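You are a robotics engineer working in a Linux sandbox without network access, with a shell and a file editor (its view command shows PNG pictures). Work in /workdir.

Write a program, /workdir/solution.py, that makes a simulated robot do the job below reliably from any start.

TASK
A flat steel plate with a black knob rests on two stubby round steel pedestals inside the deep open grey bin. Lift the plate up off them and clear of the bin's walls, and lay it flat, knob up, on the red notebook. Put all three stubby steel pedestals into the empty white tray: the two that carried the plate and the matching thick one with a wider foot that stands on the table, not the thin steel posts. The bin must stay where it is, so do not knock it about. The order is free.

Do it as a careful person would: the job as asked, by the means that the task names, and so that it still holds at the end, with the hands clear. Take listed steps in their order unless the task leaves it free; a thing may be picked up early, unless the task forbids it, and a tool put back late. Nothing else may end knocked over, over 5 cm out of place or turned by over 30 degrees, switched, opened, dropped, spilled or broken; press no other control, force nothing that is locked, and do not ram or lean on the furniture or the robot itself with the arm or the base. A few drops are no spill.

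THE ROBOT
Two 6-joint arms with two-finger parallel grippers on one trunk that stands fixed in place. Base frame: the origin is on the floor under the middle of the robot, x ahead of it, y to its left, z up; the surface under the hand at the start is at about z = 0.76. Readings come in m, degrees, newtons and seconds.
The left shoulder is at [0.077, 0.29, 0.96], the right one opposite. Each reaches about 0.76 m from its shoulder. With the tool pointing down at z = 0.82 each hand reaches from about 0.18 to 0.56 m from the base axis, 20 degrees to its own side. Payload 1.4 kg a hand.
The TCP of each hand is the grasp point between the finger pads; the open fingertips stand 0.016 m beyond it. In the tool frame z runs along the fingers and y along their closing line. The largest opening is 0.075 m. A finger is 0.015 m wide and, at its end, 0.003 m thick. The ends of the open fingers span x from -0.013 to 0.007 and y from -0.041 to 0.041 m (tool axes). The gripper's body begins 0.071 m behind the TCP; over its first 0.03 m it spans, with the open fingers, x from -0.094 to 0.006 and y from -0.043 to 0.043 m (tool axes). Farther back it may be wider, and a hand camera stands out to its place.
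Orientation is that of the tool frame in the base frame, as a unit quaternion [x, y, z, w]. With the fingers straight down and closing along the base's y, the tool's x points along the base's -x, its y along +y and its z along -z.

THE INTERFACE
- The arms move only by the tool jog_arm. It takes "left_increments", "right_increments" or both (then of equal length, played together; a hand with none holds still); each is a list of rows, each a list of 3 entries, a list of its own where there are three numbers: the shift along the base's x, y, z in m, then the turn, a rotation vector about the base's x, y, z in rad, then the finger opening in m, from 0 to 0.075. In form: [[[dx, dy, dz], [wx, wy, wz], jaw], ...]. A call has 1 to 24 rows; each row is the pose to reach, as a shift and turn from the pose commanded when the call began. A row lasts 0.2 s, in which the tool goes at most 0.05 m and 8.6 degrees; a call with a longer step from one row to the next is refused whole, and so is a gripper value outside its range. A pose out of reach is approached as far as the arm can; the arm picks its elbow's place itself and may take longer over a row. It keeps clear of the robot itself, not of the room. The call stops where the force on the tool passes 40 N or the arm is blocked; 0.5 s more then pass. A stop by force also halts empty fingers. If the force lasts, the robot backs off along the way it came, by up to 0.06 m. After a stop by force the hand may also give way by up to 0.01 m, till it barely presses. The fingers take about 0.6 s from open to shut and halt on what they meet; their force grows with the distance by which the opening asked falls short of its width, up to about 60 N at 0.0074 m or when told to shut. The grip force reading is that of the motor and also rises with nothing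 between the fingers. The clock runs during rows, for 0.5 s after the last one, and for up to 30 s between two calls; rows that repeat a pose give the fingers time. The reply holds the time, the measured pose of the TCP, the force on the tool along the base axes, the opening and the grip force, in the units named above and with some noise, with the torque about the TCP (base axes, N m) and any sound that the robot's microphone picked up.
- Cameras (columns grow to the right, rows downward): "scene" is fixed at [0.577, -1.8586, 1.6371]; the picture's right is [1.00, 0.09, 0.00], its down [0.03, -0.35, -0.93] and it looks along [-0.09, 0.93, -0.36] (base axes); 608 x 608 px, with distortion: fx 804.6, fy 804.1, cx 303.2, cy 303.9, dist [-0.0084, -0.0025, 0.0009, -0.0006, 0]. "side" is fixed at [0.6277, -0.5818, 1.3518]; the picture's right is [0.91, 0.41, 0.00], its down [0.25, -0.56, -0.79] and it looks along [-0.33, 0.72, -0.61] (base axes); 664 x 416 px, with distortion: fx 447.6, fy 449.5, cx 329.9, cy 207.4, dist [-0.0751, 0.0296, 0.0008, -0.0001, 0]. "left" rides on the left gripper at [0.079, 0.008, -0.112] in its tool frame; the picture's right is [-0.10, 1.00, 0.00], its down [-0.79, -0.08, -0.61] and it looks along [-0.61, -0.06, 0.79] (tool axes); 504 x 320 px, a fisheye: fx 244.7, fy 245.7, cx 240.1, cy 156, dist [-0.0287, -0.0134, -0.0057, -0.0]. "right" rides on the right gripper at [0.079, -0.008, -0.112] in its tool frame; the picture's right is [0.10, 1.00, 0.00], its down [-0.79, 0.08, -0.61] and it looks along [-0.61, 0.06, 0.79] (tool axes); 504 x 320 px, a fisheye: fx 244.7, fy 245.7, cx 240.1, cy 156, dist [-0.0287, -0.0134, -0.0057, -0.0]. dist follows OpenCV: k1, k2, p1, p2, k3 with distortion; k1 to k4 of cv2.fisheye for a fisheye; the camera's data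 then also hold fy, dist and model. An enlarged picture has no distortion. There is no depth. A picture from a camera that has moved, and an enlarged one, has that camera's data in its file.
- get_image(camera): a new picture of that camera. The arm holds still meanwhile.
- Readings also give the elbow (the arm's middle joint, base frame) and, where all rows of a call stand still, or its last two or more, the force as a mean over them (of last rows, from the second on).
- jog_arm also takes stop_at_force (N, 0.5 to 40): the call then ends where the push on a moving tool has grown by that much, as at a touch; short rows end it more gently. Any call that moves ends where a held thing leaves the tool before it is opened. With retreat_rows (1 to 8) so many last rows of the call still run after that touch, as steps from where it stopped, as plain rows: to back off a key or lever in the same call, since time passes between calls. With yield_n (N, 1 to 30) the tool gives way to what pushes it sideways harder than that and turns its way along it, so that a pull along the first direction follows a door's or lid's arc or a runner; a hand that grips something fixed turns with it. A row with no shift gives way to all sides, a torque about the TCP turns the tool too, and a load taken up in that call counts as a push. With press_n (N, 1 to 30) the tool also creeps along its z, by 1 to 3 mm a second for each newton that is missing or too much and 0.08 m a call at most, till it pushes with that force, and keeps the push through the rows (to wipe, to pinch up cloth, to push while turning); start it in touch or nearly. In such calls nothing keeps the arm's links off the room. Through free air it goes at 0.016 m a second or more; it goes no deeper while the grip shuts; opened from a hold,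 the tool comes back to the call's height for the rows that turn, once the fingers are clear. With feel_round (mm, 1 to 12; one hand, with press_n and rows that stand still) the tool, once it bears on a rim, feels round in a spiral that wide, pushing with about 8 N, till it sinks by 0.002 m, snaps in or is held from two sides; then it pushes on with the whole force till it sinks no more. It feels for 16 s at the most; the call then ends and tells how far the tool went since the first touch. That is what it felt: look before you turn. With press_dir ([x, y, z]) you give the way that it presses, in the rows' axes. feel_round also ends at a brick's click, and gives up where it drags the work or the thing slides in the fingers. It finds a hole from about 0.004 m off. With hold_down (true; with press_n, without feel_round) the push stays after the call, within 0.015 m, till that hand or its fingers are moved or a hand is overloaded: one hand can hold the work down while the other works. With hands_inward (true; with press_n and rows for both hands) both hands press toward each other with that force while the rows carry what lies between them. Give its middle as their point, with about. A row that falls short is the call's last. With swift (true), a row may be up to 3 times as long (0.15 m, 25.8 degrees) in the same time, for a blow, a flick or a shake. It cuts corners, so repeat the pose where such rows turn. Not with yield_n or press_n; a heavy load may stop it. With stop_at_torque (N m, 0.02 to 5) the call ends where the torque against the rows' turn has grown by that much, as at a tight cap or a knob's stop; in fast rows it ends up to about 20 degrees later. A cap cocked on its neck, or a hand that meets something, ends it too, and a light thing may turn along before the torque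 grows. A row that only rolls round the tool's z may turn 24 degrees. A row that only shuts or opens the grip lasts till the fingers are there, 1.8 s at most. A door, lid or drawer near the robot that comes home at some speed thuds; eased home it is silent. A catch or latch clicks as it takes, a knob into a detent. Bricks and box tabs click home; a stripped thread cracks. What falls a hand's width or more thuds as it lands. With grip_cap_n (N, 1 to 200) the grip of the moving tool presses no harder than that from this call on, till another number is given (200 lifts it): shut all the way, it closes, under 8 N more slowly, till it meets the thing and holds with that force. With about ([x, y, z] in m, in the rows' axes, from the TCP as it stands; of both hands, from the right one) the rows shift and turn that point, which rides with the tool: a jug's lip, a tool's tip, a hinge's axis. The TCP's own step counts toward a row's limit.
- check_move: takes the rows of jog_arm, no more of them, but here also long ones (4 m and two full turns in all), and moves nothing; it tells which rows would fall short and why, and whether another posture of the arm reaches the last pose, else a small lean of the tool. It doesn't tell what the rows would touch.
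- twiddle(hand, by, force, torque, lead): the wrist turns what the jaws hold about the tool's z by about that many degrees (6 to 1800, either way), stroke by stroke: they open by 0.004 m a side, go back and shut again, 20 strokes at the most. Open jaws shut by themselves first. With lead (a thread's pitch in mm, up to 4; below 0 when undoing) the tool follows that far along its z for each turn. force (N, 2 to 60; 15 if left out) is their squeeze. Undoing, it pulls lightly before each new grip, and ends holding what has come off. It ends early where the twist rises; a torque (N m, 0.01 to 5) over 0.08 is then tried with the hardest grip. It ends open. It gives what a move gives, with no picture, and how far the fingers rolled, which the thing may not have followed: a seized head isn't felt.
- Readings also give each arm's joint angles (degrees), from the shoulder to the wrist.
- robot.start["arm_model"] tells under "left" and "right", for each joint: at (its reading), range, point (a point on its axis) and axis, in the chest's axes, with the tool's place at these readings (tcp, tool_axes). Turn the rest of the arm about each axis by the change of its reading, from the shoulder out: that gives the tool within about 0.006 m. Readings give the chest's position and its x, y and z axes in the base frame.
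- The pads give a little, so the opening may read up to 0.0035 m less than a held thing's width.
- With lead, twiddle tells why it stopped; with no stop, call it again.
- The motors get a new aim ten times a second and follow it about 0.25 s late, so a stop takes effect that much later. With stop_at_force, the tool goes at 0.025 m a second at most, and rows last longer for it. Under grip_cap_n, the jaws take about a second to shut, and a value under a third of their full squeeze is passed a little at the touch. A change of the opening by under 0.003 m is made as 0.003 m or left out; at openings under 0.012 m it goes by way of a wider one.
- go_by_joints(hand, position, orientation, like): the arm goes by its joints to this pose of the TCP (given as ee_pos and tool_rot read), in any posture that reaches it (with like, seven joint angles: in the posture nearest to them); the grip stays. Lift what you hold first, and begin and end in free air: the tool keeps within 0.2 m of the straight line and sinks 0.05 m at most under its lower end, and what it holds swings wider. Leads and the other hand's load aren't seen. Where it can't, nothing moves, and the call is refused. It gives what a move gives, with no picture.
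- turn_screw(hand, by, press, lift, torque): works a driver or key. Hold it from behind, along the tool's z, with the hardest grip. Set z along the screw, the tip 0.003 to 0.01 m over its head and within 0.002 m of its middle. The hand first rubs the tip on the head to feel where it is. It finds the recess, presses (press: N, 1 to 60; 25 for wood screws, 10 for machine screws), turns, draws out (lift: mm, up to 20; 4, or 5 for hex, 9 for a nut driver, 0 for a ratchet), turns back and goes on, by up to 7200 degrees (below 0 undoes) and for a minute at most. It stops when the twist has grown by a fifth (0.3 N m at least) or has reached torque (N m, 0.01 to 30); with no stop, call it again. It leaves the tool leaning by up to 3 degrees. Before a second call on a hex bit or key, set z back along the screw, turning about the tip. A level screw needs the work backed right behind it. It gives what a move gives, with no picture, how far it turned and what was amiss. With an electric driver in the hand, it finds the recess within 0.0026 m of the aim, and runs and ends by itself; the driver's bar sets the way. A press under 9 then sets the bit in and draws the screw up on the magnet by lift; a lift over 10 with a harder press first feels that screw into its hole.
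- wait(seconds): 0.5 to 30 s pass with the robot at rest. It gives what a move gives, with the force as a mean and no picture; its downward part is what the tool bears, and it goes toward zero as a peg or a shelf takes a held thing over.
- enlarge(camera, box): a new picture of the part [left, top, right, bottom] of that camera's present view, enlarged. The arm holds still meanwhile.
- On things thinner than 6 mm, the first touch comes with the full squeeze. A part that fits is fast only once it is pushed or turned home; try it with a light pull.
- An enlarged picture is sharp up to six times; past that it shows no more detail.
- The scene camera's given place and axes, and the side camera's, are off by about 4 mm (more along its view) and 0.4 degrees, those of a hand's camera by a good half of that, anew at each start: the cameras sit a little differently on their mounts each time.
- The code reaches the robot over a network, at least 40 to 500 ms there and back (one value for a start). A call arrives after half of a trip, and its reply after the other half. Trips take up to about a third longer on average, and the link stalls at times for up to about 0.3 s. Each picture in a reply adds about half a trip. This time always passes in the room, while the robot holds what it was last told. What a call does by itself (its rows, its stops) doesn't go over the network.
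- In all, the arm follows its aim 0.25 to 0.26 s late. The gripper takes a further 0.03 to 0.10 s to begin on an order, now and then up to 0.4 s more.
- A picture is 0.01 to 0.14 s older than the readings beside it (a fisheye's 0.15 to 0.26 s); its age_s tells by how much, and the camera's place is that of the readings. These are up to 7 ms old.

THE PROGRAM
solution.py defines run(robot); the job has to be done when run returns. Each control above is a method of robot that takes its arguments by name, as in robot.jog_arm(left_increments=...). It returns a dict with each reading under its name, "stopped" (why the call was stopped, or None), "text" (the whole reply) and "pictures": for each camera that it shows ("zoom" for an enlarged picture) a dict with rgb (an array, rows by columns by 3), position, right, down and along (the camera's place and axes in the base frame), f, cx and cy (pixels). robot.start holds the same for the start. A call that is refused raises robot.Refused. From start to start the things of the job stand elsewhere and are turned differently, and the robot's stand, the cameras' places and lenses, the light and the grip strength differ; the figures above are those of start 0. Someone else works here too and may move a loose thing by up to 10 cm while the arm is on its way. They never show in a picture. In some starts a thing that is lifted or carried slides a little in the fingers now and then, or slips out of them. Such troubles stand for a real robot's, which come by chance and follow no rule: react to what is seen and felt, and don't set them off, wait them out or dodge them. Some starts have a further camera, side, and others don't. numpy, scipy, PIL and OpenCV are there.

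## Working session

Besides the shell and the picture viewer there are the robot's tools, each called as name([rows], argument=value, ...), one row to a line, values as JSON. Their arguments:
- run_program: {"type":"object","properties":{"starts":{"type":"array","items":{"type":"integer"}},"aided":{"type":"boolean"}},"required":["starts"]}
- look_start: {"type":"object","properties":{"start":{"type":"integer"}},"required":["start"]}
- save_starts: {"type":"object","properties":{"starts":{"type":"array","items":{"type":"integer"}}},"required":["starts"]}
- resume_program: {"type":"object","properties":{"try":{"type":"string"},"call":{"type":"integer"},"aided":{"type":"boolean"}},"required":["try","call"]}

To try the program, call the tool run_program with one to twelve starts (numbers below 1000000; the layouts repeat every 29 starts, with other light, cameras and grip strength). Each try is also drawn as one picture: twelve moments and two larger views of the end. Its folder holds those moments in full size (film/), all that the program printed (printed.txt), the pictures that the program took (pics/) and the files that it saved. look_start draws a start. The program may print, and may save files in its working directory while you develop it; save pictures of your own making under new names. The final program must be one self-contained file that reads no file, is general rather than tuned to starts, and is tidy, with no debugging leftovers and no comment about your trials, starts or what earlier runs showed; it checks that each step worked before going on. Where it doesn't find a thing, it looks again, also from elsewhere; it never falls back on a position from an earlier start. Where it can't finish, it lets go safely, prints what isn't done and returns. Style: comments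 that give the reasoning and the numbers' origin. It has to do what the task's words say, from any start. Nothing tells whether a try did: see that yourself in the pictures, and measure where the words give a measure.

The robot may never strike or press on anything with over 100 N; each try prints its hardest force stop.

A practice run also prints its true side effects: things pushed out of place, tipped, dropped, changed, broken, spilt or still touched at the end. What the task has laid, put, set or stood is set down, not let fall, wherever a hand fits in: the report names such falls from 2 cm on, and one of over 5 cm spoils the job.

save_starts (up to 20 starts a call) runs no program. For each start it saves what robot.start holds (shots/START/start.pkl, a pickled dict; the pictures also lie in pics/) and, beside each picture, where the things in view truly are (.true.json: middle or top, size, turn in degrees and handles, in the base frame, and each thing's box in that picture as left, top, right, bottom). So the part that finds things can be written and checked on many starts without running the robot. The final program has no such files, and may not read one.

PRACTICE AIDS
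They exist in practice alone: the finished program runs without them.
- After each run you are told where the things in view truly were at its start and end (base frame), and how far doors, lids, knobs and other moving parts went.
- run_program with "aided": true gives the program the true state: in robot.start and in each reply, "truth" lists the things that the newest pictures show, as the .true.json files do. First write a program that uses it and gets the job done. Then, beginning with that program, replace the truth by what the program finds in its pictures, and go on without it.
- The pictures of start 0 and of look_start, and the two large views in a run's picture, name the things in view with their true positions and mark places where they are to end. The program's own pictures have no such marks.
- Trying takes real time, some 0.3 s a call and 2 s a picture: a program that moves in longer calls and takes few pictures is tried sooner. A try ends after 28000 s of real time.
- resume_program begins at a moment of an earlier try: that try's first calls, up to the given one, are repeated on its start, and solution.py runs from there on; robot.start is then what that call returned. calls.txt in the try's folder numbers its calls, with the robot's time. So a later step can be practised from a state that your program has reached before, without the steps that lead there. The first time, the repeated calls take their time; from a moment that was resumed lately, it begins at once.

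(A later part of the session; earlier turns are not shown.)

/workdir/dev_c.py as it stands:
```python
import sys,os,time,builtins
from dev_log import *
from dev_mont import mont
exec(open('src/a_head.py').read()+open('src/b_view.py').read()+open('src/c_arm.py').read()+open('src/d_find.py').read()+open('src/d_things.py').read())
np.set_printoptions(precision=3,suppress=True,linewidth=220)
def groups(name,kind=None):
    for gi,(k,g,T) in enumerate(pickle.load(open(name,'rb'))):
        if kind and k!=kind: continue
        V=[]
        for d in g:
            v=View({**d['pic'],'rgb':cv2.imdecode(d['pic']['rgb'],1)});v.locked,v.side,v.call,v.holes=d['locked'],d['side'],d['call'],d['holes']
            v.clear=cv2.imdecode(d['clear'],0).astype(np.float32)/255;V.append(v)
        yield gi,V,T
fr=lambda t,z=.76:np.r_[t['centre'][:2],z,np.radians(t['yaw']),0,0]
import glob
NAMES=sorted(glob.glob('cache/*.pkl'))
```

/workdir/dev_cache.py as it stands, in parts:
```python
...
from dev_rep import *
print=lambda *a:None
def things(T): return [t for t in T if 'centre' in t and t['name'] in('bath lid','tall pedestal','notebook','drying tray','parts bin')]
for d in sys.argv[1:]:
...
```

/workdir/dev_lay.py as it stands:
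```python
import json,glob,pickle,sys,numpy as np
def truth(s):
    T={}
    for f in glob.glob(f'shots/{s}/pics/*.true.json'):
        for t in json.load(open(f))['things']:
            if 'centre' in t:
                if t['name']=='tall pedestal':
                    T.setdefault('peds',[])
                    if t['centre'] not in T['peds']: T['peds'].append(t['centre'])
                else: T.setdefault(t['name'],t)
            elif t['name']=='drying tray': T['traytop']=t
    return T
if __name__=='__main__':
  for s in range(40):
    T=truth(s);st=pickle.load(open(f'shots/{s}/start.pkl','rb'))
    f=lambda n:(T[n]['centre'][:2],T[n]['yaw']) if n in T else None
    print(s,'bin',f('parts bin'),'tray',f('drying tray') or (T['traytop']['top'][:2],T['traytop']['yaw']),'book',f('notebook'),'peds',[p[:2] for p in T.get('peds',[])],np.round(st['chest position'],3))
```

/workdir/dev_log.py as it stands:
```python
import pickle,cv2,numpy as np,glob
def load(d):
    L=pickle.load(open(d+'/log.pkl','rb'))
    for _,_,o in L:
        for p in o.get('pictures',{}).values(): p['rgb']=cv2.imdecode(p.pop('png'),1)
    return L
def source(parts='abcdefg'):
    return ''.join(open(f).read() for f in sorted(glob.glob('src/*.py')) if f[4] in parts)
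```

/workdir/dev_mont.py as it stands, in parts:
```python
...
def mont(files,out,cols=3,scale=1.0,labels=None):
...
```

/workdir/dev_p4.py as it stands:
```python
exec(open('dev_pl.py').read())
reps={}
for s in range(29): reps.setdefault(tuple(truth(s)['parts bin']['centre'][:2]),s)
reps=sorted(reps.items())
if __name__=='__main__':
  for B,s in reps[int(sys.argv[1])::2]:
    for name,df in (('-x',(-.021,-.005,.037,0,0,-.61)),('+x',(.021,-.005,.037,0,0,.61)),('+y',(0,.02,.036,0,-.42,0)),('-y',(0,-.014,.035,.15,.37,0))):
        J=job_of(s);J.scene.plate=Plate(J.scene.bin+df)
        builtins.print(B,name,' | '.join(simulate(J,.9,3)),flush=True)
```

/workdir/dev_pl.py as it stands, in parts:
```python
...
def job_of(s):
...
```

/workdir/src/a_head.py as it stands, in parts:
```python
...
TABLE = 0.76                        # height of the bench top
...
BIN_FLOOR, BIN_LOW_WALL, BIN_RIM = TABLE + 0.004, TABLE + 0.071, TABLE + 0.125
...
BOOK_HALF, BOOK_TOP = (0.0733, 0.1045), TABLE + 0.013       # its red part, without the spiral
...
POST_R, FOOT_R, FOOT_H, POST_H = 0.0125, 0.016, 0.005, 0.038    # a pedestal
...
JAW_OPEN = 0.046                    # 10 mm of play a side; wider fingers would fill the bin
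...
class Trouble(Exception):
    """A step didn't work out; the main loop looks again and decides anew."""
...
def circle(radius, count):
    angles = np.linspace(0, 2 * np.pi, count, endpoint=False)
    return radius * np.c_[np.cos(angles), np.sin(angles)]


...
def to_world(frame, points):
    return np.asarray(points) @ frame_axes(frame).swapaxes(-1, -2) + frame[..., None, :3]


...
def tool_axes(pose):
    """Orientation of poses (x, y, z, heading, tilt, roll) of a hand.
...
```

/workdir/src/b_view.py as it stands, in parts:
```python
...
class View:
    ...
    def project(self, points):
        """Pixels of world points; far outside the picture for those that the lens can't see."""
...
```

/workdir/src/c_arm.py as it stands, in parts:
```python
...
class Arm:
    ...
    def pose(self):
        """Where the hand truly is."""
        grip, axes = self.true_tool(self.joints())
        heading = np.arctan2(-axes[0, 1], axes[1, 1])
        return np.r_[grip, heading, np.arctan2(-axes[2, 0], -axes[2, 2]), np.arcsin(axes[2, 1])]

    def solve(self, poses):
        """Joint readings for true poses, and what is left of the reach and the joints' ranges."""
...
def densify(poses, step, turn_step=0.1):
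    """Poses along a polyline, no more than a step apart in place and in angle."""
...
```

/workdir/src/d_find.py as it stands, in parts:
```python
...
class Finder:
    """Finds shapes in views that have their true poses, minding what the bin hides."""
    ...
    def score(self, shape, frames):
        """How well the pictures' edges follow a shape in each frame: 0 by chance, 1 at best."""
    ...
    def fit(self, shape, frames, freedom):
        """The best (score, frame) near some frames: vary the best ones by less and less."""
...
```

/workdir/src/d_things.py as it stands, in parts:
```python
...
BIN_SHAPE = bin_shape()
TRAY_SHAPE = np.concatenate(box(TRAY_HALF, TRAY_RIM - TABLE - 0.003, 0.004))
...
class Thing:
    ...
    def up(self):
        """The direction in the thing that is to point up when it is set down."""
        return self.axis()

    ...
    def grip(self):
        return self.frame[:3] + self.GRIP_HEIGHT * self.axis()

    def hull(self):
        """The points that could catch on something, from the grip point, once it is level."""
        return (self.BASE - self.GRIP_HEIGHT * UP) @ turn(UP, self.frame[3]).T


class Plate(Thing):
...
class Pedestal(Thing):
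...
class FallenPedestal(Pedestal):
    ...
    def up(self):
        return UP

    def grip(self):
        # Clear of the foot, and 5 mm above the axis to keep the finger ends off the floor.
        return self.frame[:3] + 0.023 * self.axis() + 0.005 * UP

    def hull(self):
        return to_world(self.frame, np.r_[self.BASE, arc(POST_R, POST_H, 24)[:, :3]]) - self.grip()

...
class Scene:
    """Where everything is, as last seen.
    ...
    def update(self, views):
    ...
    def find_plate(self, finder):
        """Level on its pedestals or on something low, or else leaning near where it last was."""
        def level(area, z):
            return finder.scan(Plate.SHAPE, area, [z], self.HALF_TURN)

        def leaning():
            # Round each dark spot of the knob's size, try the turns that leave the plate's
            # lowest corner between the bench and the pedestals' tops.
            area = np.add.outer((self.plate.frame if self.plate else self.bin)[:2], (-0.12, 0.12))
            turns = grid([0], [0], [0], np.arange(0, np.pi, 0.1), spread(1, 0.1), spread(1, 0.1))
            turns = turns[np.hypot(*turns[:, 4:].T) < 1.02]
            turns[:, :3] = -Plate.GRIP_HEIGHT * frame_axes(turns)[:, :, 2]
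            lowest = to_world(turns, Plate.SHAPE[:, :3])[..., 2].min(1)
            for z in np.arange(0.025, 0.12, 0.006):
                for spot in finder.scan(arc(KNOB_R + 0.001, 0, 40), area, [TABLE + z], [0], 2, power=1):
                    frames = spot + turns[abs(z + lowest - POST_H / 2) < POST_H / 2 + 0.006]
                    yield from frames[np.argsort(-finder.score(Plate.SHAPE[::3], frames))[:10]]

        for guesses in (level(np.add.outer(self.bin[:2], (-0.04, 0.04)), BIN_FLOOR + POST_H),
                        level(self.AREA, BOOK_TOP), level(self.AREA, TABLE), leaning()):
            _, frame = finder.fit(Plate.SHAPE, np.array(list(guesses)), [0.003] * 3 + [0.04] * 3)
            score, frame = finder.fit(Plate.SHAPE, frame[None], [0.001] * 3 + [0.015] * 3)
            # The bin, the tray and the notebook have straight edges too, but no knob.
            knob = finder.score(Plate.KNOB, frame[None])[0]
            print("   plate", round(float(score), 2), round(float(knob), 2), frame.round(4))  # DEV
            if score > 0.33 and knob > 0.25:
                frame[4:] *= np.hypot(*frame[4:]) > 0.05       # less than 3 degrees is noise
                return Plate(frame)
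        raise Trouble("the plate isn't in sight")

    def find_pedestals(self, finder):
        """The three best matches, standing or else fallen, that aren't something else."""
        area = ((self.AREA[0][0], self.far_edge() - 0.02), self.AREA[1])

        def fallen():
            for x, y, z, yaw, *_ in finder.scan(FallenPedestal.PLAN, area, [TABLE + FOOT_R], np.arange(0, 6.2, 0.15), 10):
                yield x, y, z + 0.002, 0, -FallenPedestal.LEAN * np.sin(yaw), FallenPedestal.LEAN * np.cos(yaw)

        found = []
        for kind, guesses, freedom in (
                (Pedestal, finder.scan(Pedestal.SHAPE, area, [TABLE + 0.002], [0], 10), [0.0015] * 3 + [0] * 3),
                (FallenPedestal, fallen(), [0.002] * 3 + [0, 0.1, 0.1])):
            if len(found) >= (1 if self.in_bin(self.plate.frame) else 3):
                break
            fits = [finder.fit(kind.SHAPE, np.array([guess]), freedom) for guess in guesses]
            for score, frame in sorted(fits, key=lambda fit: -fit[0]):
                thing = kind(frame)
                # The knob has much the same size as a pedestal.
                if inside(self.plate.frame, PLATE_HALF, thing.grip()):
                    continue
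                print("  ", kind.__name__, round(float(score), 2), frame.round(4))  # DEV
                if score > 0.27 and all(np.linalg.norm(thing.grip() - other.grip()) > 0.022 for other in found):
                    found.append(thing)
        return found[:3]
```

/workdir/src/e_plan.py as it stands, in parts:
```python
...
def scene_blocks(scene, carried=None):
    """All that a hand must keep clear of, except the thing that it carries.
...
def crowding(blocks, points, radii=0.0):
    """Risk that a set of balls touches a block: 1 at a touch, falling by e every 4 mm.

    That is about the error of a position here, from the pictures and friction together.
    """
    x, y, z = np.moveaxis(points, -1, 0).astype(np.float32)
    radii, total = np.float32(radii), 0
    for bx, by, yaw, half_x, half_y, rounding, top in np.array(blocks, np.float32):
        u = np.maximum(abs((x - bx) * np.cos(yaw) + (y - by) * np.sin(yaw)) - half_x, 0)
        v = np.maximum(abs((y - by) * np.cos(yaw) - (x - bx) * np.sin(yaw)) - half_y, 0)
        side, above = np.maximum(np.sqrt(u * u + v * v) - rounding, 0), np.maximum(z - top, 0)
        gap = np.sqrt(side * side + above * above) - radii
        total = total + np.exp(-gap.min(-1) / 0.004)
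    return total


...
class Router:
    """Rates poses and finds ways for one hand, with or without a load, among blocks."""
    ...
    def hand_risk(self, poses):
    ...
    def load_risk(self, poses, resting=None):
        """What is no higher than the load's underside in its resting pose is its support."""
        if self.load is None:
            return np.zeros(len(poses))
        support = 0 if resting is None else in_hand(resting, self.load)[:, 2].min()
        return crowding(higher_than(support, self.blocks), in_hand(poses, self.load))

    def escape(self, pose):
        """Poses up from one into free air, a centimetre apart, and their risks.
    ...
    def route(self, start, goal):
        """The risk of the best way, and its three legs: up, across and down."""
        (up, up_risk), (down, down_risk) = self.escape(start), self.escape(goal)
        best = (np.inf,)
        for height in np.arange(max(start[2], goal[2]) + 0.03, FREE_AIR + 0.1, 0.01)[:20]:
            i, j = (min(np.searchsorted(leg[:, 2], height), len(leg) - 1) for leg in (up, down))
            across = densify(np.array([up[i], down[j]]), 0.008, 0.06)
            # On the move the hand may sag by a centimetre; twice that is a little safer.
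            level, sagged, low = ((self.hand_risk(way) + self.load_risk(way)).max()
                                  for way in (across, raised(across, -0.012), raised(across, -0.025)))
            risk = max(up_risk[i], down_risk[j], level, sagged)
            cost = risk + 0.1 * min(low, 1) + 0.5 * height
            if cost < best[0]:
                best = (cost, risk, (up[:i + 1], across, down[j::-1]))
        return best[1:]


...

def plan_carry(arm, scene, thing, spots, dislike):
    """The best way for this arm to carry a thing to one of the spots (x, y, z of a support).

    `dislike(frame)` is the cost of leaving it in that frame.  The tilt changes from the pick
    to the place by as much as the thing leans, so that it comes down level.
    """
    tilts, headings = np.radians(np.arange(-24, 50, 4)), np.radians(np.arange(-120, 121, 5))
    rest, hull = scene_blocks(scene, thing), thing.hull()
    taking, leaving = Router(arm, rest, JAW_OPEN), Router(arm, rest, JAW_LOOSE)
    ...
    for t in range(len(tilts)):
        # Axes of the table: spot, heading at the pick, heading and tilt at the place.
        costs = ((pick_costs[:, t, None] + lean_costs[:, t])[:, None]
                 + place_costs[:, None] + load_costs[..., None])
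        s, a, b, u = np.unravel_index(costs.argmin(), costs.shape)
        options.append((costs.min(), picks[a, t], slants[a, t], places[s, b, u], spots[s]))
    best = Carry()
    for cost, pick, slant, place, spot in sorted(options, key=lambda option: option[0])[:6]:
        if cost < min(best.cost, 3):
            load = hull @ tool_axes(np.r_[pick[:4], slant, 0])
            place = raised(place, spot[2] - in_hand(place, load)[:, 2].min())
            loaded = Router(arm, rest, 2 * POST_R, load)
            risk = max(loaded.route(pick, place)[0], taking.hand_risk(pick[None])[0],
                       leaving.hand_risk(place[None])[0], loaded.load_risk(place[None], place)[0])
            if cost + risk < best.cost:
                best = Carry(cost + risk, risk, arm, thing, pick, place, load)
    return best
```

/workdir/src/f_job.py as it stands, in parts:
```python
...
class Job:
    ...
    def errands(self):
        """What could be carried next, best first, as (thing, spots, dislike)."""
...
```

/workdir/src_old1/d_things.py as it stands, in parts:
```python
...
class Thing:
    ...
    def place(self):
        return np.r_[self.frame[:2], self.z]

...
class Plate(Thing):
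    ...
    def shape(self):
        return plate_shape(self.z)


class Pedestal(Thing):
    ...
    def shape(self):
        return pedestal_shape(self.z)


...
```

```bash
cd /workdir; sed -i 's/^print=lambda \*a:None/import dev_rep;print=dev_rep.print=lambda *a:None/' dev_cache.py; cat > dev_z1.py <<'E'
exec(open('dev_c.py').read())
for n in ('cache/010_start3.pkl',):
  for gi,V,T in groups(n,'survey'):
    if gi!=11: continue
    B=fr(T['parts bin']);ims=[]
    for v in V:
        F=Finder([v],B)
        s=[F.fit(Pedestal.SHAPE,np.r_[p['centre'][:2],p['centre'][2]-.019,0,0,0][None],[.0005]*3+[0]*3) for p in T['peds']]
        print(v.side,v.fisheye,v.rgb.shape,v.focal.round(),'bin %.2f'%Finder([v]).score(BIN_SHAPE,B[None])[0],'tray %.2f'%F.score(TRAY_SHAPE,fr(T['drying tray'])[None])[0],[round(float(a[0]),2) for a in s])
        if not v.fisheye:
            im=v.rgb[...,::-1].copy();im[v.clear<.5]//=3
            for p in v.project(np.r_[to_world(B,BIN_SHAPE[:,:3]),to_world(fr(T['drying tray']),TRAY_SHAPE[:,:3])]): cv2.circle(im,tuple(p.astype(int)),1,(0,255,0),-1)
            ims.append(im)
    mont(ims,'v/z1.png',3)
E
python3 dev_z1.py
```

```text
left True (320, 504, 3) [245. 246.] bin 0.38 tray 0.49 [0.31, 0.37, 0.3]
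left False (504, 504, 3) [477. 477.] bin 0.22 tray 0.44 [0.37, 0.38, 0.44]
left True (320, 504, 3) [245. 246.] bin 0.30 tray 0.35 [0.38, 0.37, 0.42]
left False (504, 504, 3) [477. 477.] bin 0.06 tray 0.35 [0.47, 0.44, 0.44]
left True (320, 504, 3) [245. 246.] bin 0.31 tray 0.27 [0.0, 0.12, 0.0]
right True (320, 504, 3) [245. 246.] bin 0.47 tray 0.42 [0.3, 0.32, 0.21]
right False (504, 504, 3) [476. 476.] bin 0.19 tray 0.26 [0.33, 0.35, 0.28]
right True (320, 504, 3) [245. 246.] bin 0.46 tray 0.15 [0.0, 0.0, 0.02]
right False (504, 504, 3) [476. 476.] bin 0.40 tray 0.20 [0.0, 0.0, 0.02]
right True (320, 504, 3) [245. 246.] bin 0.32 tray 0.00 [0.0, 0.0, 0.0]
right False (504, 504, 3) [476. 476.] bin 0.26 tray 0.00 [0.0, 0.0, 0.0]
```

View /workdir/v/z1.png

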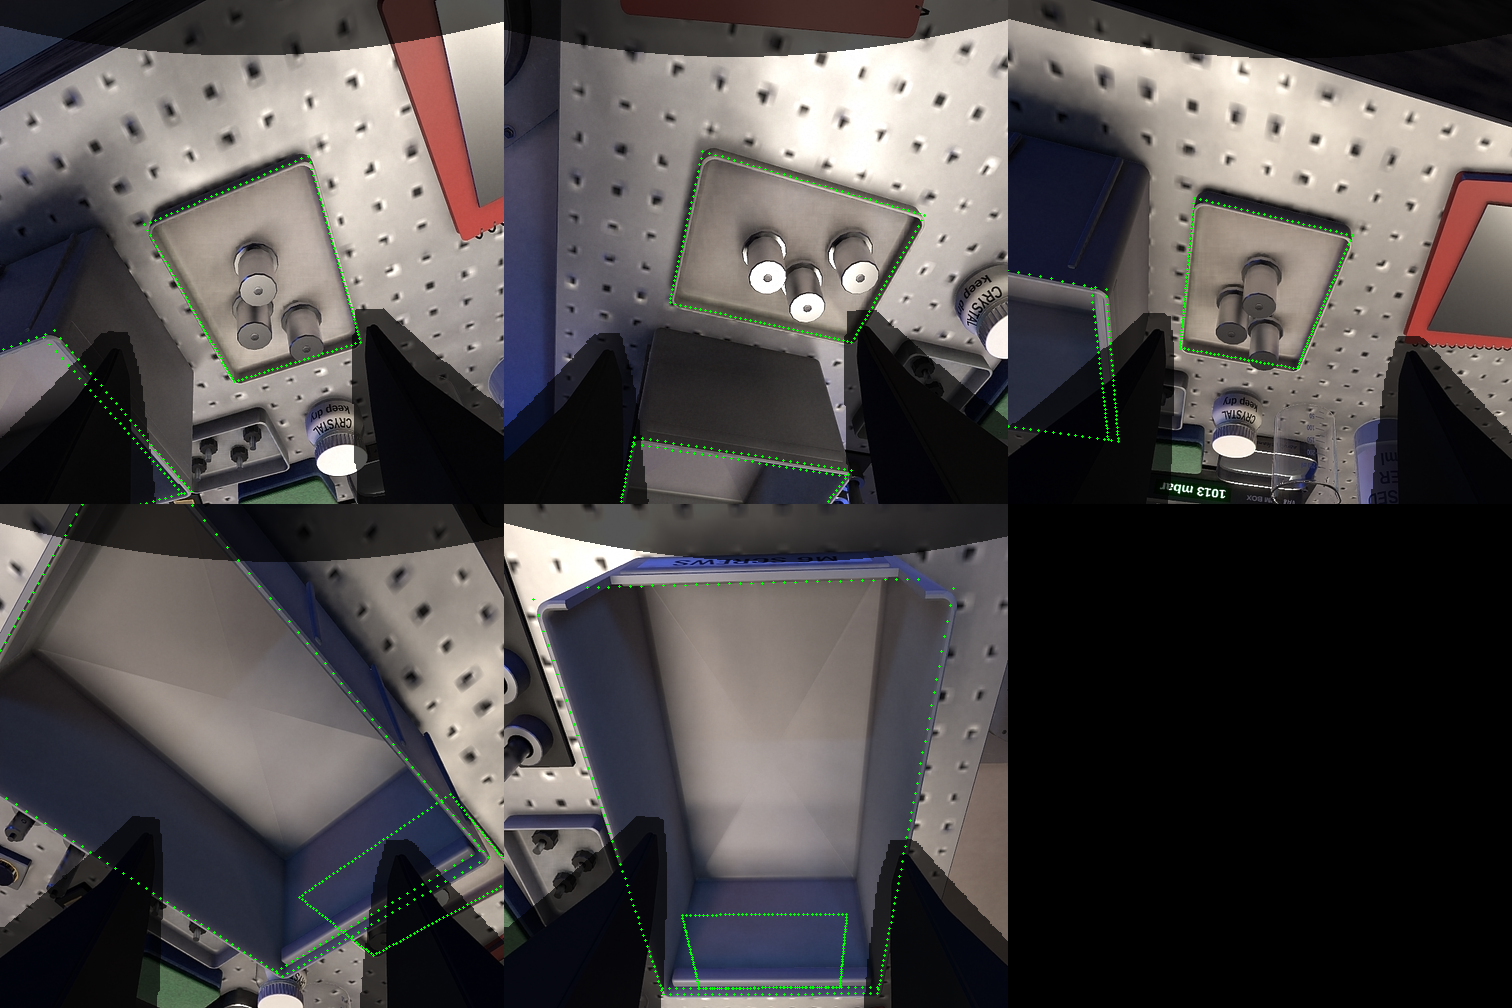

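```bash
cd /workdir; cat > dev_z2.py <<'E'
exec(open('dev_c.py').read())
sig=float(sys.argv[1])
def edge_slopes(image):
    z=image.shape[0]==image.shape[1];k=5 if z and sig>1.25 else 3
    slopes = np.dstack(np.gradient(cv2.GaussianBlur(image, (0, 0), sig if z else .7))[::-1])
    strongest = cv2.blur(cv2.dilate(np.linalg.norm(slopes, axis=2), np.ones((k, k))), (k, k))
    return slopes / (strongest + (float(sys.argv[2]) if z else .03))[..., None]
R={k:[] for k in('bin','notebook','tray','plate','knob','fplate','fknob','ped','fped')}
for n in ('cache/010_start3.pkl','cache/010_start0.pkl'):
    S=Scene()
    for gi,V,T in groups(n,'survey'):
        V=[v for v in V if v.locked];log=[]
        print=lambda *a:log.append(a)
        try: S.update(V)
        except Trouble as e: builtins.print(e)
        pl=[a for a in log if a[0]=='   plate']
        R['plate'].append(pl[-1][1]);R['knob'].append(pl[-1][2]);R['fplate']+=[a[1] for a in pl[:-1]];R['fknob']+=[a[2] for a in pl[:-1]]
        for a in log:
            if a[1] in R: R[a[1]].append(a[2])
            if a[1]=='Pedestal': R['ped' if any(np.linalg.norm(a[3][:2]-q['centre'][:2])<.004 for q in T['peds']) else 'fped'].append(a[2])
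builtins.print(sys.argv[1:],{k:(sorted(v)[-3:] if k[0]=='f' else (min(v),round(float(np.mean(v)),2))) for k,v in R.items()})
E
export OMP_NUM_THREADS=1 OPENBLAS_NUM_THREADS=1; (python3 dev_z2.py 0.7 .03; python3 dev_z2.py 1.2 .02;python3 dev_z2.py 1.0 .015)  > /tmp/a.txt 2>&1 & (python3 dev_z2.py 1.5 .015; python3 dev_z2.py 1.2 .01; python3 dev_z2.py 1.3 .01) > /tmp/b.txt 2>&1; wait; cat /tmp/a.txt /tmp/b.txt
```

```text
['0.7', '.03'] {'bin': (0.45, 0.46), 'notebook': (0.37, 0.41), 'tray': (0.46, 0.47), 'plate': (0.5, 0.53), 'knob': (0.49, 0.54), 'fplate': [0.25, 0.25, 0.29], 'fknob': [0.14, 0.16, 0.25], 'ped': (0.34, 0.42), 'fped': [0.2, 0.2, 0.2]}
['1.2', '.02'] {'bin': (0.49, 0.51), 'notebook': (0.4, 0.45), 'tray': (0.51, 0.54), 'plate': (0.52, 0.55), 'knob': (0.53, 0.56), 'fplate': [0.28, 0.32, 0.32], 'fknob': [0.15, 0.26, 0.28], 'ped': (0.35, 0.45), 'fped': [0.19, 0.2, 0.2]}
['1.0', '.015'] {'bin': (0.49, 0.5), 'notebook': (0.4, 0.44), 'tray': (0.51, 0.53), 'plate': (0.53, 0.56), 'knob': (0.52, 0.56), 'fplate': [0.29, 0.32, 0.32], 'fknob': [0.15, 0.27, 0.29], 'ped': (0.36, 0.45), 'fped': [0.19, 0.2, 0.2]}
['1.5', '.015'] {'bin': (0.48, 0.51), 'notebook': (0.41, 0.46), 'tray': (0.53, 0.56), 'plate': (0.51, 0.55), 'knob': (0.53, 0.56), 'fplate': [0.29, 0.29, 0.32], 'fknob': [0.16, 0.21, 0.26], 'ped': (0.35, 0.44), 'fped': [0.2, 0.2, 0.2]}
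['1.2', '.01'] {'bin': (0.51, 0.52), 'notebook': (0.42, 0.47), 'tray': (0.36, 0.54), 'plate': (0.34, 0.55), 'knob': (0.32, 0.55), 'fplate': [0.29, 0.3, 0.31], 'fknob': [0.15, 0.15, 0.17], 'ped': (0.37, 0.47), 'fped': [0.2, 0.2, 0.44]}
['1.3', '.01'] {'bin': (0.48, 0.5), 'notebook': (0.42, 0.46), 'tray': (0.52, 0.55), 'plate': (0.52, 0.56), 'knob': (0.53, 0.57), 'fplate': [0.3, 0.31, 0.33], 'fknob': [0.15, 0.16, 0.29], 'ped': (0.35, 0.44), 'fped': [0.2, 0.2, 0.2]}
```

```bash
cd /workdir; cat > dev_p7.py <<'E'
exec(open('dev_pl.py').read())
B,s=[r for r in reps if r[0]==tuple(map(float,sys.argv[1:3]))][0]
J=job_of(s);sc=J.scene;sc.plate=th=Plate(sc.bin+eval(sys.argv[3]));arm=J.right
rest=scene_blocks(sc,th);R=Router(arm,rest,JAW_OPEN)
for h in (-30,-15,0,15,30,60,90):
    row=[]
    for t in range(-8,50,4):
        pick=np.r_[th.grip(),np.radians([h,t,0])];up=th.up()@tool_axes(pick);sl=np.arctan2(-up[0],-up[2])
        load=th.hull()@tool_axes(np.r_[pick[:4],sl,0])
        r=R.hand_risk(pick[None])[0]
        row.append('%4.1f/%4.1f'%(min(r,9),min(Router(arm,rest,.025,load).escape(pick)[1][-1],9) if r<3 else 0))
    P('%4d'%h,' '.join(row))
E
python3 dev_p7.py .55 -.15 "(-.021,-.005,.037,0,0,-.61)";echo; python3 dev_p7.py .5 -.15 "(.021,-.005,.037,0,0,.61)"
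```

```text
 -30  9.0/ 0.0  1.5/ 1.0  1.0/ 0.3  1.1/ 0.3  1.1/ 0.5  1.0/ 1.0  1.1/ 1.0  1.7/ 1.0  2.9/ 1.0  5.4/ 0.0  9.0/ 0.0  9.0/ 0.0  9.0/ 0.0  9.0/ 0.0  9.0/ 0.0
 -15  9.0/ 0.0  5.7/ 0.0  0.6/ 0.4  0.2/ 0.1  0.3/ 0.1  0.7/ 0.2  1.0/ 0.6  1.7/ 1.0  2.9/ 1.0  5.5/ 0.0  9.0/ 0.0  9.0/ 0.0  9.0/ 0.0  9.0/ 0.0  9.0/ 0.0
   0  9.0/ 0.0  6.5/ 0.0  0.4/ 0.5  0.0/ 0.1  0.0/ 0.0  0.1/ 0.0  0.2/ 0.1  0.8/ 0.3  2.5/ 1.0  5.5/ 0.0  7.6/ 0.0  3.5/ 0.0  6.4/ 0.0  3.0/ 1.0  2.8/ 1.0
  15  9.0/ 0.0  6.9/ 0.0  0.9/ 0.9  0.2/ 0.1  0.3/ 0.1  0.7/ 0.2  1.0/ 0.6  1.7/ 1.0  2.9/ 1.0  5.5/ 0.0  9.0/ 0.0  9.0/ 0.0  9.0/ 0.0  9.0/ 0.0  9.0/ 0.0
  30  9.0/ 0.0  6.7/ 0.0  1.4/ 0.8  1.1/ 0.3  1.1/ 0.5  1.0/ 1.0  1.1/ 1.0  1.7/ 1.0  2.9/ 1.0  5.4/ 0.0  9.0/ 0.0  9.0/ 0.0  9.0/ 0.0  9.0/ 0.0  9.0/ 0.0
  60  9.0/ 0.0  2.1/ 1.6  1.2/ 1.1  1.1/ 1.0  1.0/ 1.0  1.0/ 1.0  1.1/ 1.0  1.9/ 1.0  2.7/ 1.1  4.6/ 0.0  9.0/ 0.0  9.0/ 0.0  9.0/ 0.0  9.0/ 0.0  6.5/ 0.0
  90  5.6/ 0.0  1.7/ 0.9  1.0/ 0.9  1.0/ 0.9  1.0/ 0.9  1.0/ 0.9  1.0/ 0.9  1.4/ 0.9  2.3/ 0.9  3.8/ 0.0  5.6/ 0.0  5.9/ 0.0  5.9/ 0.0  5.9/ 0.0  5.9/ 0.0

 -30  9.0/ 0.0  6.5/ 0.0  9.0/ 0.0  5.1/ 0.0  1.7/ 1.2  1.3/ 1.1  1.2/ 1.0  1.8/ 0.8  8.3/ 0.0  9.0/ 0.0  7.8/ 0.0  9.0/ 0.0  9.0/ 0.0  9.0/ 0.0  9.0/ 0.0
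 -15  9.0/ 0.0  9.0/ 0.0  9.0/ 0.0  7.4/ 0.0  1.4/ 1.2  1.1/ 1.1  1.1/ 1.0  1.4/ 1.0  1.6/ 0.9  1.6/ 0.5  2.7/ 0.4  5.0/ 0.0  9.0/ 0.0  9.0/ 0.0  9.0/ 0.0
   0  9.0/ 0.0  9.0/ 0.0  5.4/ 0.0  8.1/ 0.0  1.2/ 0.9  1.0/ 1.0  1.0/ 0.9  1.0/ 0.6  1.1/ 0.3  0.9/ 0.2  1.3/ 0.2  2.3/ 0.4  3.7/ 0.0  7.1/ 0.0  9.0/ 0.0
  15  9.0/ 0.0  9.0/ 0.0  7.0/ 0.0  6.9/ 0.0  1.4/ 1.2  1.1/ 1.1  1.1/ 1.0  1.4/ 1.0  1.6/ 0.9  1.6/ 0.5  2.7/ 0.4  5.0/ 0.0  9.0/ 0.0  9.0/ 0.0  9.0/ 0.0
  30  9.0/ 0.0  9.0/ 0.0  6.0/ 0.0  4.6/ 0.0  1.7/ 1.2  1.3/ 1.1  1.2/ 1.0  1.8/ 0.8  8.3/ 0.0  9.0/ 0.0  7.8/ 0.0  9.0/ 0.0  9.0/ 0.0  9.0/ 0.0  9.0/ 0.0
  60  9.0/ 0.0  9.0/ 0.0  4.9/ 0.0  1.6/ 1.3  1.1/ 1.1  1.0/ 1.0  1.0/ 1.0  1.1/ 1.0  1.3/ 1.1  1.8/ 1.5  2.1/ 1.9  2.3/ 1.7  2.3/ 1.4  2.7/ 1.2  3.5/ 0.0
  90  6.1/ 0.0  1.9/ 1.2  1.1/ 1.0  1.1/ 1.0  1.0/ 0.9  1.0/ 0.9  1.0/ 0.9  1.4/ 0.9  2.3/ 0.9  3.8/ 0.0  5.7/ 0.0  6.0/ 0.0  6.0/ 0.0  6.0/ 0.0  6.1/ 0.0
```

```bash
cd /workdir; cat > dev_p8.py <<'E'
exec(open('dev_pl.py').read())
src=open('src/e_plan.py').read();src=src[src.index('def plan_carry'):].replace("        if cost < min(best.cost, 3):","        P(arm.side,round(cost,2),pick*[1,1,1,57,57,57],place*[1,1,1,57,57,57],round(slant*57))\n        if cost < min(best.cost, 3):").replace("            if cost + risk <","            P('      risk',loaded.route(pick, place)[0],loaded.escape(pick)[1][-1],loaded.escape(place)[1][-1],leaving.hand_risk(place[None])[0], loaded.load_risk(place[None], place)[0])\n            if cost + risk <")
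exec(src)
B,s=[r for r in reps if r[0]==tuple(map(float,sys.argv[1:3]))][0]
J=job_of(s);sc=J.scene;sc.plate=th=Plate(sc.bin+eval(sys.argv[3]));arm=J.right
for e in J.errands():
    P(len(e[1]),e[1].min(0),e[1].max(0));c=plan_carry(arm,sc,*e);P('=>',c[:2])
E
python3 dev_p8.py .55 -.15 "(-.021,-.005,.037,0,0,-.61)"
```

```text
1 [0.564 0.248 0.773] [0.564 0.248 0.773]
right 148.75 [ 0.516 -0.155  0.815  0.    11.938  0.   ] [  0.564   0.248   0.795 -24.871 -19.897   0.   ] -23
right 148.88 [ 0.516 -0.155  0.815  0.    15.917  0.   ] [  0.564   0.248   0.795 -24.871 -15.917   0.   ] -19
right 149.44 [ 0.516 -0.155  0.815  0.    19.897  0.   ] [  0.564   0.248   0.795 -24.871 -11.938   0.   ] -15
right 149.87 [  0.516  -0.155   0.816 -19.897   7.959   7.98 ] [  0.564   0.248   0.795 -44.768 -23.876   0.   ] -25
right 150.13 [  0.516  -0.155   0.816 -34.819   3.979   7.98 ] [  0.564   0.248   0.795 119.381 -23.876   0.   ] -25
right 150.37 [  0.516  -0.155   0.816 -44.768   0.      7.98 ] [  0.564   0.248   0.795 109.432 -23.876   0.   ] -25
=> (inf, inf)
24 [ 0.475 -0.45   0.76 ] [ 0.55  -0.325  0.76 ]
right 0.17 [ 0.516 -0.155  0.815  0.    11.938  0.   ] [  0.5    -0.375   0.782 -84.561 -19.897   0.   ] -23
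      risk 3.051535472491222 0.03351808922401001 0.01729908984178285 0.01824460938156513 2.5878722e-05
right 0.3 [ 0.516 -0.155  0.815  0.    15.917  0.   ] [  0.5    -0.4     0.782 -84.561 -15.917   0.   ] -19
      risk 2.195991587368134 0.10718333518152104 0.04805324873760439 0.018274826625433217 5.4219313e-08
right 0.86 [ 0.516 -0.155  0.815  0.    19.897  0.   ] [  0.5    -0.4     0.782 -84.561 -11.938   0.   ] -15
      risk 1.7453189435379306 0.34361566586816195 0.051676928113293406 0.015785970397964824 5.4219313e-08
right 1.29 [  0.516  -0.155   0.816 -19.897   7.959   7.98 ] [  0.5    -0.425   0.782  64.664 -19.897   0.   ] -25
      risk 148.41559216114953 0.490750446080506 0.016791400224383867 0.008160678276239742 1.6980252e-10
right 1.57 [  0.516  -0.155   0.816 -34.819   3.979   7.98 ] [  0.5    -0.425   0.782  59.69  -19.897   0.   ] -25
      risk 148.42019219128676 1.0127537672847213 0.02272844914731711 0.0117931243156605 2.5187208e-10
right 1.9 [  0.516  -0.155   0.816 -44.768   0.      7.98 ] [  0.5    -0.4     0.782  49.742 -15.917   0.   ] -25
      risk 148.42740351744257 1.0076069648161454 0.04762813227632344 0.03308312776629744 1.1493097e-07
=> (np.float64(2.4989077522409464), np.float64(2.195991587368134))
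```

```bash
cd /workdir; python3 - <<'E'
p='src/e_plan.py';s=open(p).read()
s=s.replace('''            across = densify(np.array([up[i], down[j]]), 0.008, 0.06)
''','''            ends = np.array([up[i], down[j]])
            via = ends[ends[:, 4].argmin()].copy()
            via[4] = ends[:, 4].max()                          # the greater tilt reaches farther
            across = densify(np.array([up[i], via, down[j]]), 0.008, 0.06)
''')
open(p,'w').write(s)
p='src/d_things.py';s=open(p).read()
a=s.index("        for guesses in (level(");b=s.index("    def find_pedestals")
s=s[:a]+'''        best, best_frame = 0, None
        for guesses in (level(np.add.outer(self.bin[:2], (-0.04, 0.04)), BIN_FLOOR + POST_H),
                        level(self.AREA, BOOK_TOP + 0.002), level(self.AREA, TABLE), leaning()):
            _, frame = finder.fit(Plate.SHAPE, np.array(list(guesses)), [0.003] * 3 + [0.04] * 3)
            score, frame = finder.fit(Plate.SHAPE, frame[None], [0.001] * 3 + [0.015] * 3)
            # The bin, the tray and the notebook have straight edges too, but no knob.
            knob = finder.score(Plate.KNOB, frame[None])[0]
            print("   plate", round(float(score), 2), round(float(knob), 2), frame.round(4))  # DEV
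            if min(score, knob) > best:
                best, best_frame = min(score, knob), frame
            if best > 0.4:                                     # beyond doubt
                break
        if best < 0.3:
            raise Trouble("the plate isn't in sight")
        best_frame[4:] *= np.hypot(*best_frame[4:]) > 0.05     # less than 3 degrees is noise
        return Plate(best_frame)

'''+s[b:]
open(p,'w').write(s)
E
export OMP_NUM_THREADS=1 OPENBLAS_NUM_THREADS=1; sed -i "s/,('+y',(0,.02,.036,0,-.42,0)),('-y',(0,-.014,.035,.15,.37,0))/,/; s/simulate(J,.9,3)/simulate(J,1.2,2)/" dev_p4.py; (timeout 500 python3 dev_p4.py 0 > /tmp/p4_0.txt 2>&1 &) ; timeout 500 python3 dev_p4.py 1 > /tmp/p4_1.txt 2>&1; sleep 25; cat /tmp/p4_0.txt /tmp/p4_1.txt | cut -c1-220 | sort -k3
```

```text
(0.45, -0.1) +x rpl t12>44 h0>-15 2.24/1.02 | rpl t24>24 h-55>35 0.25/0.05
(0.45, -0.15) +x rpl t12>44 h0>-20 2.24/1.03 | rpl t48>48 h-55>50 0.59/0.11
(0.5, -0.2) +x rpl t16>48 h0>-20 2.24/1.01 | rpl t20>20 h-95>15 0.23/0.06
(0.5, -0.15) +x rpl t16>48 h0>-20 2.25/1.01 | rpl t48>48 h35>50 0.63/0.13
(0.45, -0.2) +x rpl t16>48 h0>-20 2.28/1.03 | rpl t48>48 h-45>65 0.57/0.15
(0.5, -0.1) +x rpl t28>48 h0>-10 2.32/0.87 | rpl t36>36 h-55>35 0.33/0.06
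(0.55, -0.1) +x rpl t28>48 h0>-10 2.38/0.87 | rpl t40>40 h-45>40 0.39/0.06
(0.55, -0.2) +x rpl t28>48 h0>-15 2.32/0.87 | rpl t28>28 h15>30 0.34/0.06
(0.55, -0.15) +x rpl t28>48 h0>-15 2.33/0.87 | rpl t32>32 h-50>40 0.32/0.06
(0.55, -0.15) -x FAIL
(0.55, -0.2) -x FAIL
(0.45, -0.2) -x rpl t12>-20 h0>-85 0.20/0.05 | rpl t48>48 h55>50 0.62/0.15
(0.45, -0.1) -x rpl t12>-20 h0>0 0.18/0.05 | rpl t24>24 h-40>35 0.25/0.05
(0.45, -0.15) -x rpl t12>-20 h0>0 0.18/0.05 | rpl t48>48 h-35>50 0.58/0.11
(0.5, -0.1) -x rpl t12>-20 h0>0 0.19/0.05 | rpl t36>36 h-55>30 0.31/0.06
(0.5, -0.15) -x rpl t12>-20 h0>0 0.20/0.05 | rpl t48>48 h55>50 0.64/0.13
(0.5, -0.2) -x rpl t16>-16 h0>0 0.47/0.20 | rpl t20>20 h-65>20 0.20/0.05
(0.55, -0.1) -x rpl t20>-12 h0>0 1.61/0.75 | rpl t40>40 h-35>40 0.39/0.06
```

```bash
cd /workdir; python3 - <<'E'
p='src/e_plan.py';s=open(p).read()
s=s.replace('''        gap = np.sqrt(side * side + above * above) - radii
        total = total + np.exp(-gap.min(-1) / 0.004)
''','''        gap = (np.sqrt(side * side + above * above) - radii).min(-1)
        total = total + np.exp(-gap / 0.004) + 2 * (gap <= 0)
''')
s=s.replace("1 at a touch, falling by e every 4 mm.","1 just before it, falling by e every 4 mm.")
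open(p,'w').write(s)
E
cat >> dev_p8.py <<'E'
if c.arm:
  R=Router(arm,scene_blocks(sc,th),.025,c.load);r,(u,a,d)=R.route(c.pick,c.place)
  for w in (u,a[::3],d):
    P('--')
    for p,h,l,pl in zip(w,R.hand_risk(w),R.load_risk(w),arm.solve(w)[1]): P(p*[1,1,1,57,57,57],'%.2f %.2f %.3f'%(h,l,pl))
E
python3 dev_p8.py .55 -.15 "(-.021,-.005,.037,0,0,-.61)" | tail -n +9
```

```text
24 [ 0.475 -0.45   0.76 ] [ 0.55  -0.325  0.76 ]
right 0.17 [ 0.516 -0.155  0.815  0.    11.938  0.   ] [  0.5    -0.375   0.782 -84.561 -19.897   0.   ] -23
      risk 6.001352707459687 0.033518085512976616 0.01729908984178284 0.01824460957097772 2.5878722930645914e-05
right 0.3 [ 0.516 -0.155  0.815  0.    15.917  0.   ] [  0.5    -0.4     0.782 -84.561 -15.917   0.   ] -19
      risk 6.007144513486821 0.10718333405343794 0.04805324873760439 0.01827482746301281 5.421931299071092e-08
right 0.86 [ 0.516 -0.155  0.815  0.    19.897  0.   ] [  0.5    -0.4     0.782 -84.561 -11.938   0.   ] -15
      risk 3.793660657982402 0.34361568470163606 0.051676928113293406 0.015785970345713513 5.421931299071092e-08
right 2.34 [ 0.516 -0.155  0.816 29.845  7.959  7.98 ] [  0.5    -0.425   0.782  54.716 -19.897   0.   ] -25
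      risk 6.005944687258226 0.22315818959766187 0.03638147571172641 0.03556725953627313 8.816283842274586e-07
right 3.57 [  0.516  -0.155   0.816 -34.819   3.979   7.98 ] [  0.5    -0.425   0.782  59.69  -19.897   0.   ] -25
right 3.9 [  0.516  -0.155   0.816 -44.768   0.      7.98 ] [  0.5    -0.4     0.782  49.742 -15.917   0.   ] -25
=> (np.float64(4.648953924468017), np.float64(3.793660657982402))
--
[ 0.516 -0.155  0.815  0.    19.897  0.   ] 0.75 0.73 0.089
[ 0.516 -0.155  0.825  0.    19.897  0.   ] 0.34 0.63 0.086
[ 0.523 -0.155  0.835  0.    19.897  0.   ] 0.03 0.11 0.077
[ 0.53  -0.155  0.845  0.    19.897  0.   ] 0.00 0.02 0.068
[ 0.53  -0.155  0.855  0.    19.897  0.   ] 0.00 0.02 0.065
[ 0.53  -0.155  0.865  0.    19.897  0.   ] 0.00 0.02 0.062
[ 0.53  -0.155  0.875  0.    19.897  0.   ] 0.00 0.02 0.058
[ 0.53  -0.155  0.885  0.    19.897  0.   ] 0.00 0.02 0.055
[ 0.53  -0.155  0.895  0.    19.897  0.   ] 0.00 0.02 0.051
[ 0.53  -0.155  0.905  0.    19.897  0.   ] 0.00 0.02 0.047
[ 0.53  -0.155  0.915  0.    19.897  0.   ] 0.00 0.02 0.043
[ 0.53  -0.155  0.925  0.    19.897  0.   ] 0.00 0.02 0.039
[ 0.53  -0.155  0.935  0.    19.897  0.   ] 0.00 0.02 0.034
[ 0.53  -0.155  0.945  0.    19.897  0.   ] 0.01 0.01 0.030
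--
[ 0.53  -0.155  0.945  0.    19.897  0.   ] 0.01 0.01 0.030
[  0.527  -0.177   0.946 -10.185  19.897   0.   ] 0.00 0.11 0.036
[  0.523  -0.199   0.947 -20.37   19.897   0.   ] 0.00 0.08 0.040
[  0.519  -0.222   0.948 -30.555  19.897   0.   ] 0.00 0.06 0.043
[  0.515  -0.244   0.949 -40.74   19.897   0.   ] 0.00 0.05 0.045
[  0.511  -0.266   0.95  -50.925  19.897   0.   ] 0.00 0.05 0.045
[  0.507  -0.288   0.951 -61.11   19.897   0.   ] 0.00 0.05 0.044
[  0.503  -0.311   0.952 -71.296  19.897   0.   ] 0.00 0.01 0.040
[  0.499  -0.333   0.953 -81.481  19.897   0.   ] 0.01 0.00 0.028
[  0.495  -0.355   0.954 -91.666  19.897   0.   ] 0.12 0.00 0.015
[   0.491   -0.377    0.954 -101.851   19.897    0.   ] 1.31 0.00 0.000
[   0.489   -0.389    0.955 -107.361   15.222    0.   ] 1.76 0.00 -0.001
[   0.489   -0.389    0.955 -107.361    5.037    0.   ] 0.28 0.00 0.010
[   0.489   -0.389    0.955 -107.361   -5.148    0.   ] 0.08 0.00 0.017
--
[   0.489   -0.389    0.955 -107.361  -11.938    0.   ] 0.05 0.00 0.021
[   0.492   -0.392    0.945 -104.511  -11.938    0.   ] 0.04 0.00 0.022
[   0.494   -0.394    0.935 -101.661  -11.938    0.   ] 0.03 0.00 0.022
[  0.496  -0.396   0.925 -98.811 -11.938   0.   ] 0.03 0.00 0.023
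[  0.498  -0.398   0.915 -95.961 -11.938   0.   ] 0.03 0.00 0.023
[  0.5    -0.4     0.905 -93.111 -11.938   0.   ] 0.04 0.00 0.022
[  0.5    -0.4     0.895 -90.261 -11.938   0.   ] 0.02 0.00 0.024
[  0.5    -0.4     0.885 -87.411 -11.938   0.   ] 0.02 0.00 0.026
[  0.5    -0.4     0.875 -84.561 -11.938   0.   ] 0.02 0.00 0.027
[  0.5    -0.4     0.865 -84.561 -11.938   0.   ] 0.01 0.00 0.030
[  0.5    -0.4     0.855 -84.561 -11.938   0.   ] 0.01 0.00 0.033
[  0.5    -0.4     0.845 -84.561 -11.938   0.   ] 0.00 0.00 0.035
[  0.5    -0.4     0.835 -84.561 -11.938   0.   ] 0.00 0.00 0.037
[  0.5    -0.4     0.825 -84.561 -11.938   0.   ] 0.00 0.00 0.040
[  0.5    -0.4     0.815 -84.561 -11.938   0.   ] 0.00 0.00 0.041
[  0.5    -0.4     0.805 -84.561 -11.938   0.   ] 0.00 0.00 0.043
[  0.5    -0.4     0.795 -84.561 -11.938   0.   ] 0.00 0.02 0.045
[  0.5    -0.4     0.785 -84.561 -11.938   0.   ] 0.02 0.29 0.046
```

```bash
cd /workdir; python3 - <<'E'
p='src/e_plan.py';s=open(p).read()
s=s.replace('''            ends = np.array([up[i], down[j]])
            via = ends[ends[:, 4].argmin()].copy()
            via[4] = ends[:, 4].max()                          # the greater tilt reaches farther
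            across = densify(np.array([up[i], via, down[j]]), 0.008, 0.06)
''','''            # A hand that leans back has little reach, so it does so only near that end.
            steep, flat = sorted((up[i], down[j]), key=lambda pose: pose[4])
            via = [np.r_[steep[:3], flat[3:]]] if steep[4] < min(flat[4] - 0.2, 0) else []
            across = densify(np.array([up[i], *via, down[j]]), 0.008, 0.06)
''')
open(p,'w').write(s)
E
export OMP_NUM_THREADS=1 OPENBLAS_NUM_THREADS=1; sed -i "s/simulate(J,1.2,2)/simulate(J,.95,1)/" dev_p4.py; (timeout 500 python3 dev_p4.py 0 > /tmp/p4_0.txt 2>&1 &) ; timeout 500 python3 dev_p4.py 1 > /tmp/p4_1.txt 2>&1; sleep 25; cat /tmp/p4_0.txt /tmp/p4_1.txt | cut -c1-220 | sort -k3;  python3 dev_p8.py .55 -.15 "(-.021,-.005,.037,0,0,-.61)" | tail -n +9 | grep -v "0.0. 0.0. "
```

```text
(0.45, -0.15) +x FAIL
(0.45, -0.2) +x FAIL
(0.5, -0.15) +x FAIL
(0.5, -0.2) +x FAIL
(0.45, -0.1) +x lpl t28>48 h0>-5 2.87/0.94
(0.5, -0.1) +x rpl t28>48 h0>-10 2.32/0.87
(0.55, -0.1) +x rpl t28>48 h0>-10 2.38/0.87
(0.55, -0.2) +x rpl t28>48 h0>-15 2.32/0.87
(0.55, -0.15) +x rpl t28>48 h0>-15 2.33/0.87
(0.55, -0.15) -x FAIL
(0.55, -0.2) -x FAIL
(0.45, -0.2) -x rpl t12>-20 h0>-85 0.20/0.05
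(0.45, -0.1) -x rpl t12>-20 h0>0 0.18/0.05
(0.45, -0.15) -x rpl t12>-20 h0>0 0.18/0.05
(0.5, -0.1) -x rpl t12>-20 h0>0 0.19/0.05
(0.5, -0.15) -x rpl t12>-20 h0>0 0.20/0.05
(0.5, -0.2) -x rpl t16>-16 h0>0 0.47/0.20
(0.55, -0.1) -x rpl t20>-12 h0>0 1.61/0.75
24 [ 0.475 -0.45   0.76 ] [ 0.55  -0.325  0.76 ]
right 0.17 [ 0.516 -0.155  0.815  0.    11.938  0.   ] [  0.5    -0.375   0.782 -84.561 -19.897   0.   ] -23
      risk 7.039534249592431 0.033518085512976616 0.01729908984178284 0.01824460957097772 2.5878722930645914e-05
right 0.3 [ 0.516 -0.155  0.815  0.    15.917  0.   ] [  0.5    -0.4     0.782 -84.561 -15.917   0.   ] -19
      risk 6.317115184741644 0.10718333405343794 0.04805324873760439 0.01827482746301281 5.421931299071092e-08
right 0.86 [ 0.516 -0.155  0.815  0.    19.897  0.   ] [  0.5    -0.4     0.782 -84.561 -11.938   0.   ] -15
      risk 6.005204590311045 0.34361568470163606 0.051676928113293406 0.015785970345713513 5.421931299071092e-08
right 2.34 [ 0.516 -0.155  0.816 29.845  7.959  7.98 ] [  0.5    -0.425   0.782  54.716 -19.897   0.   ] -25
      risk 6.85057287207904 0.22315818959766187 0.03638147571172641 0.03556725953627313 8.816283842274586e-07
right 3.57 [  0.516  -0.155   0.816 -34.819   3.979   7.98 ] [  0.5    -0.425   0.782  59.69  -19.897   0.   ] -25
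right 3.9 [  0.516  -0.155   0.816 -44.768   0.      7.98 ] [  0.5    -0.4     0.782  49.742 -15.917   0.   ] -25
=> (np.float64(6.620031346453115), np.float64(6.317115184741644))
--
[ 0.516 -0.155  0.815  0.    15.917  0.   ] 0.20 0.73 0.072
[ 0.516 -0.155  0.825  0.    15.917  0.   ] 0.11 0.63 0.070
--
[ 0.524 -0.179  0.896  0.    18.767  0.   ] 0.00 0.55 0.058
[ 0.521 -0.202  0.897  0.    18.767  0.   ] 0.00 3.13 0.066
[ 0.519 -0.226  0.898  0.    18.767  0.   ] 0.00 3.21 0.072
[ 0.516 -0.25   0.899  0.    18.767  0.   ] 0.01 0.94 0.077
[ 0.514 -0.273  0.9    0.    18.767  0.   ] 0.01 1.61 0.081
[ 0.511 -0.297  0.901  0.    18.767  0.   ] 0.01 6.01 0.084
[ 0.509 -0.32   0.902  0.    18.767  0.   ] 0.00 3.82 0.085
[ 0.506 -0.344  0.903  0.    18.767  0.   ] 0.00 1.52 0.085
[  0.5    -0.4     0.905 -54.036  -0.2     0.   ] 0.15 0.00 0.014
[  0.5    -0.4     0.905 -63.631  -3.568   0.   ] 1.18 0.00 0.001
[  0.5    -0.4     0.905 -73.225  -6.936   0.   ] 2.09 0.00 -0.002
[  0.5    -0.4     0.905 -82.82  -10.304   0.   ] 0.75 0.00 0.004
--
[  0.5    -0.4     0.785 -84.561 -15.917   0.   ] 0.02 0.29 0.039
```

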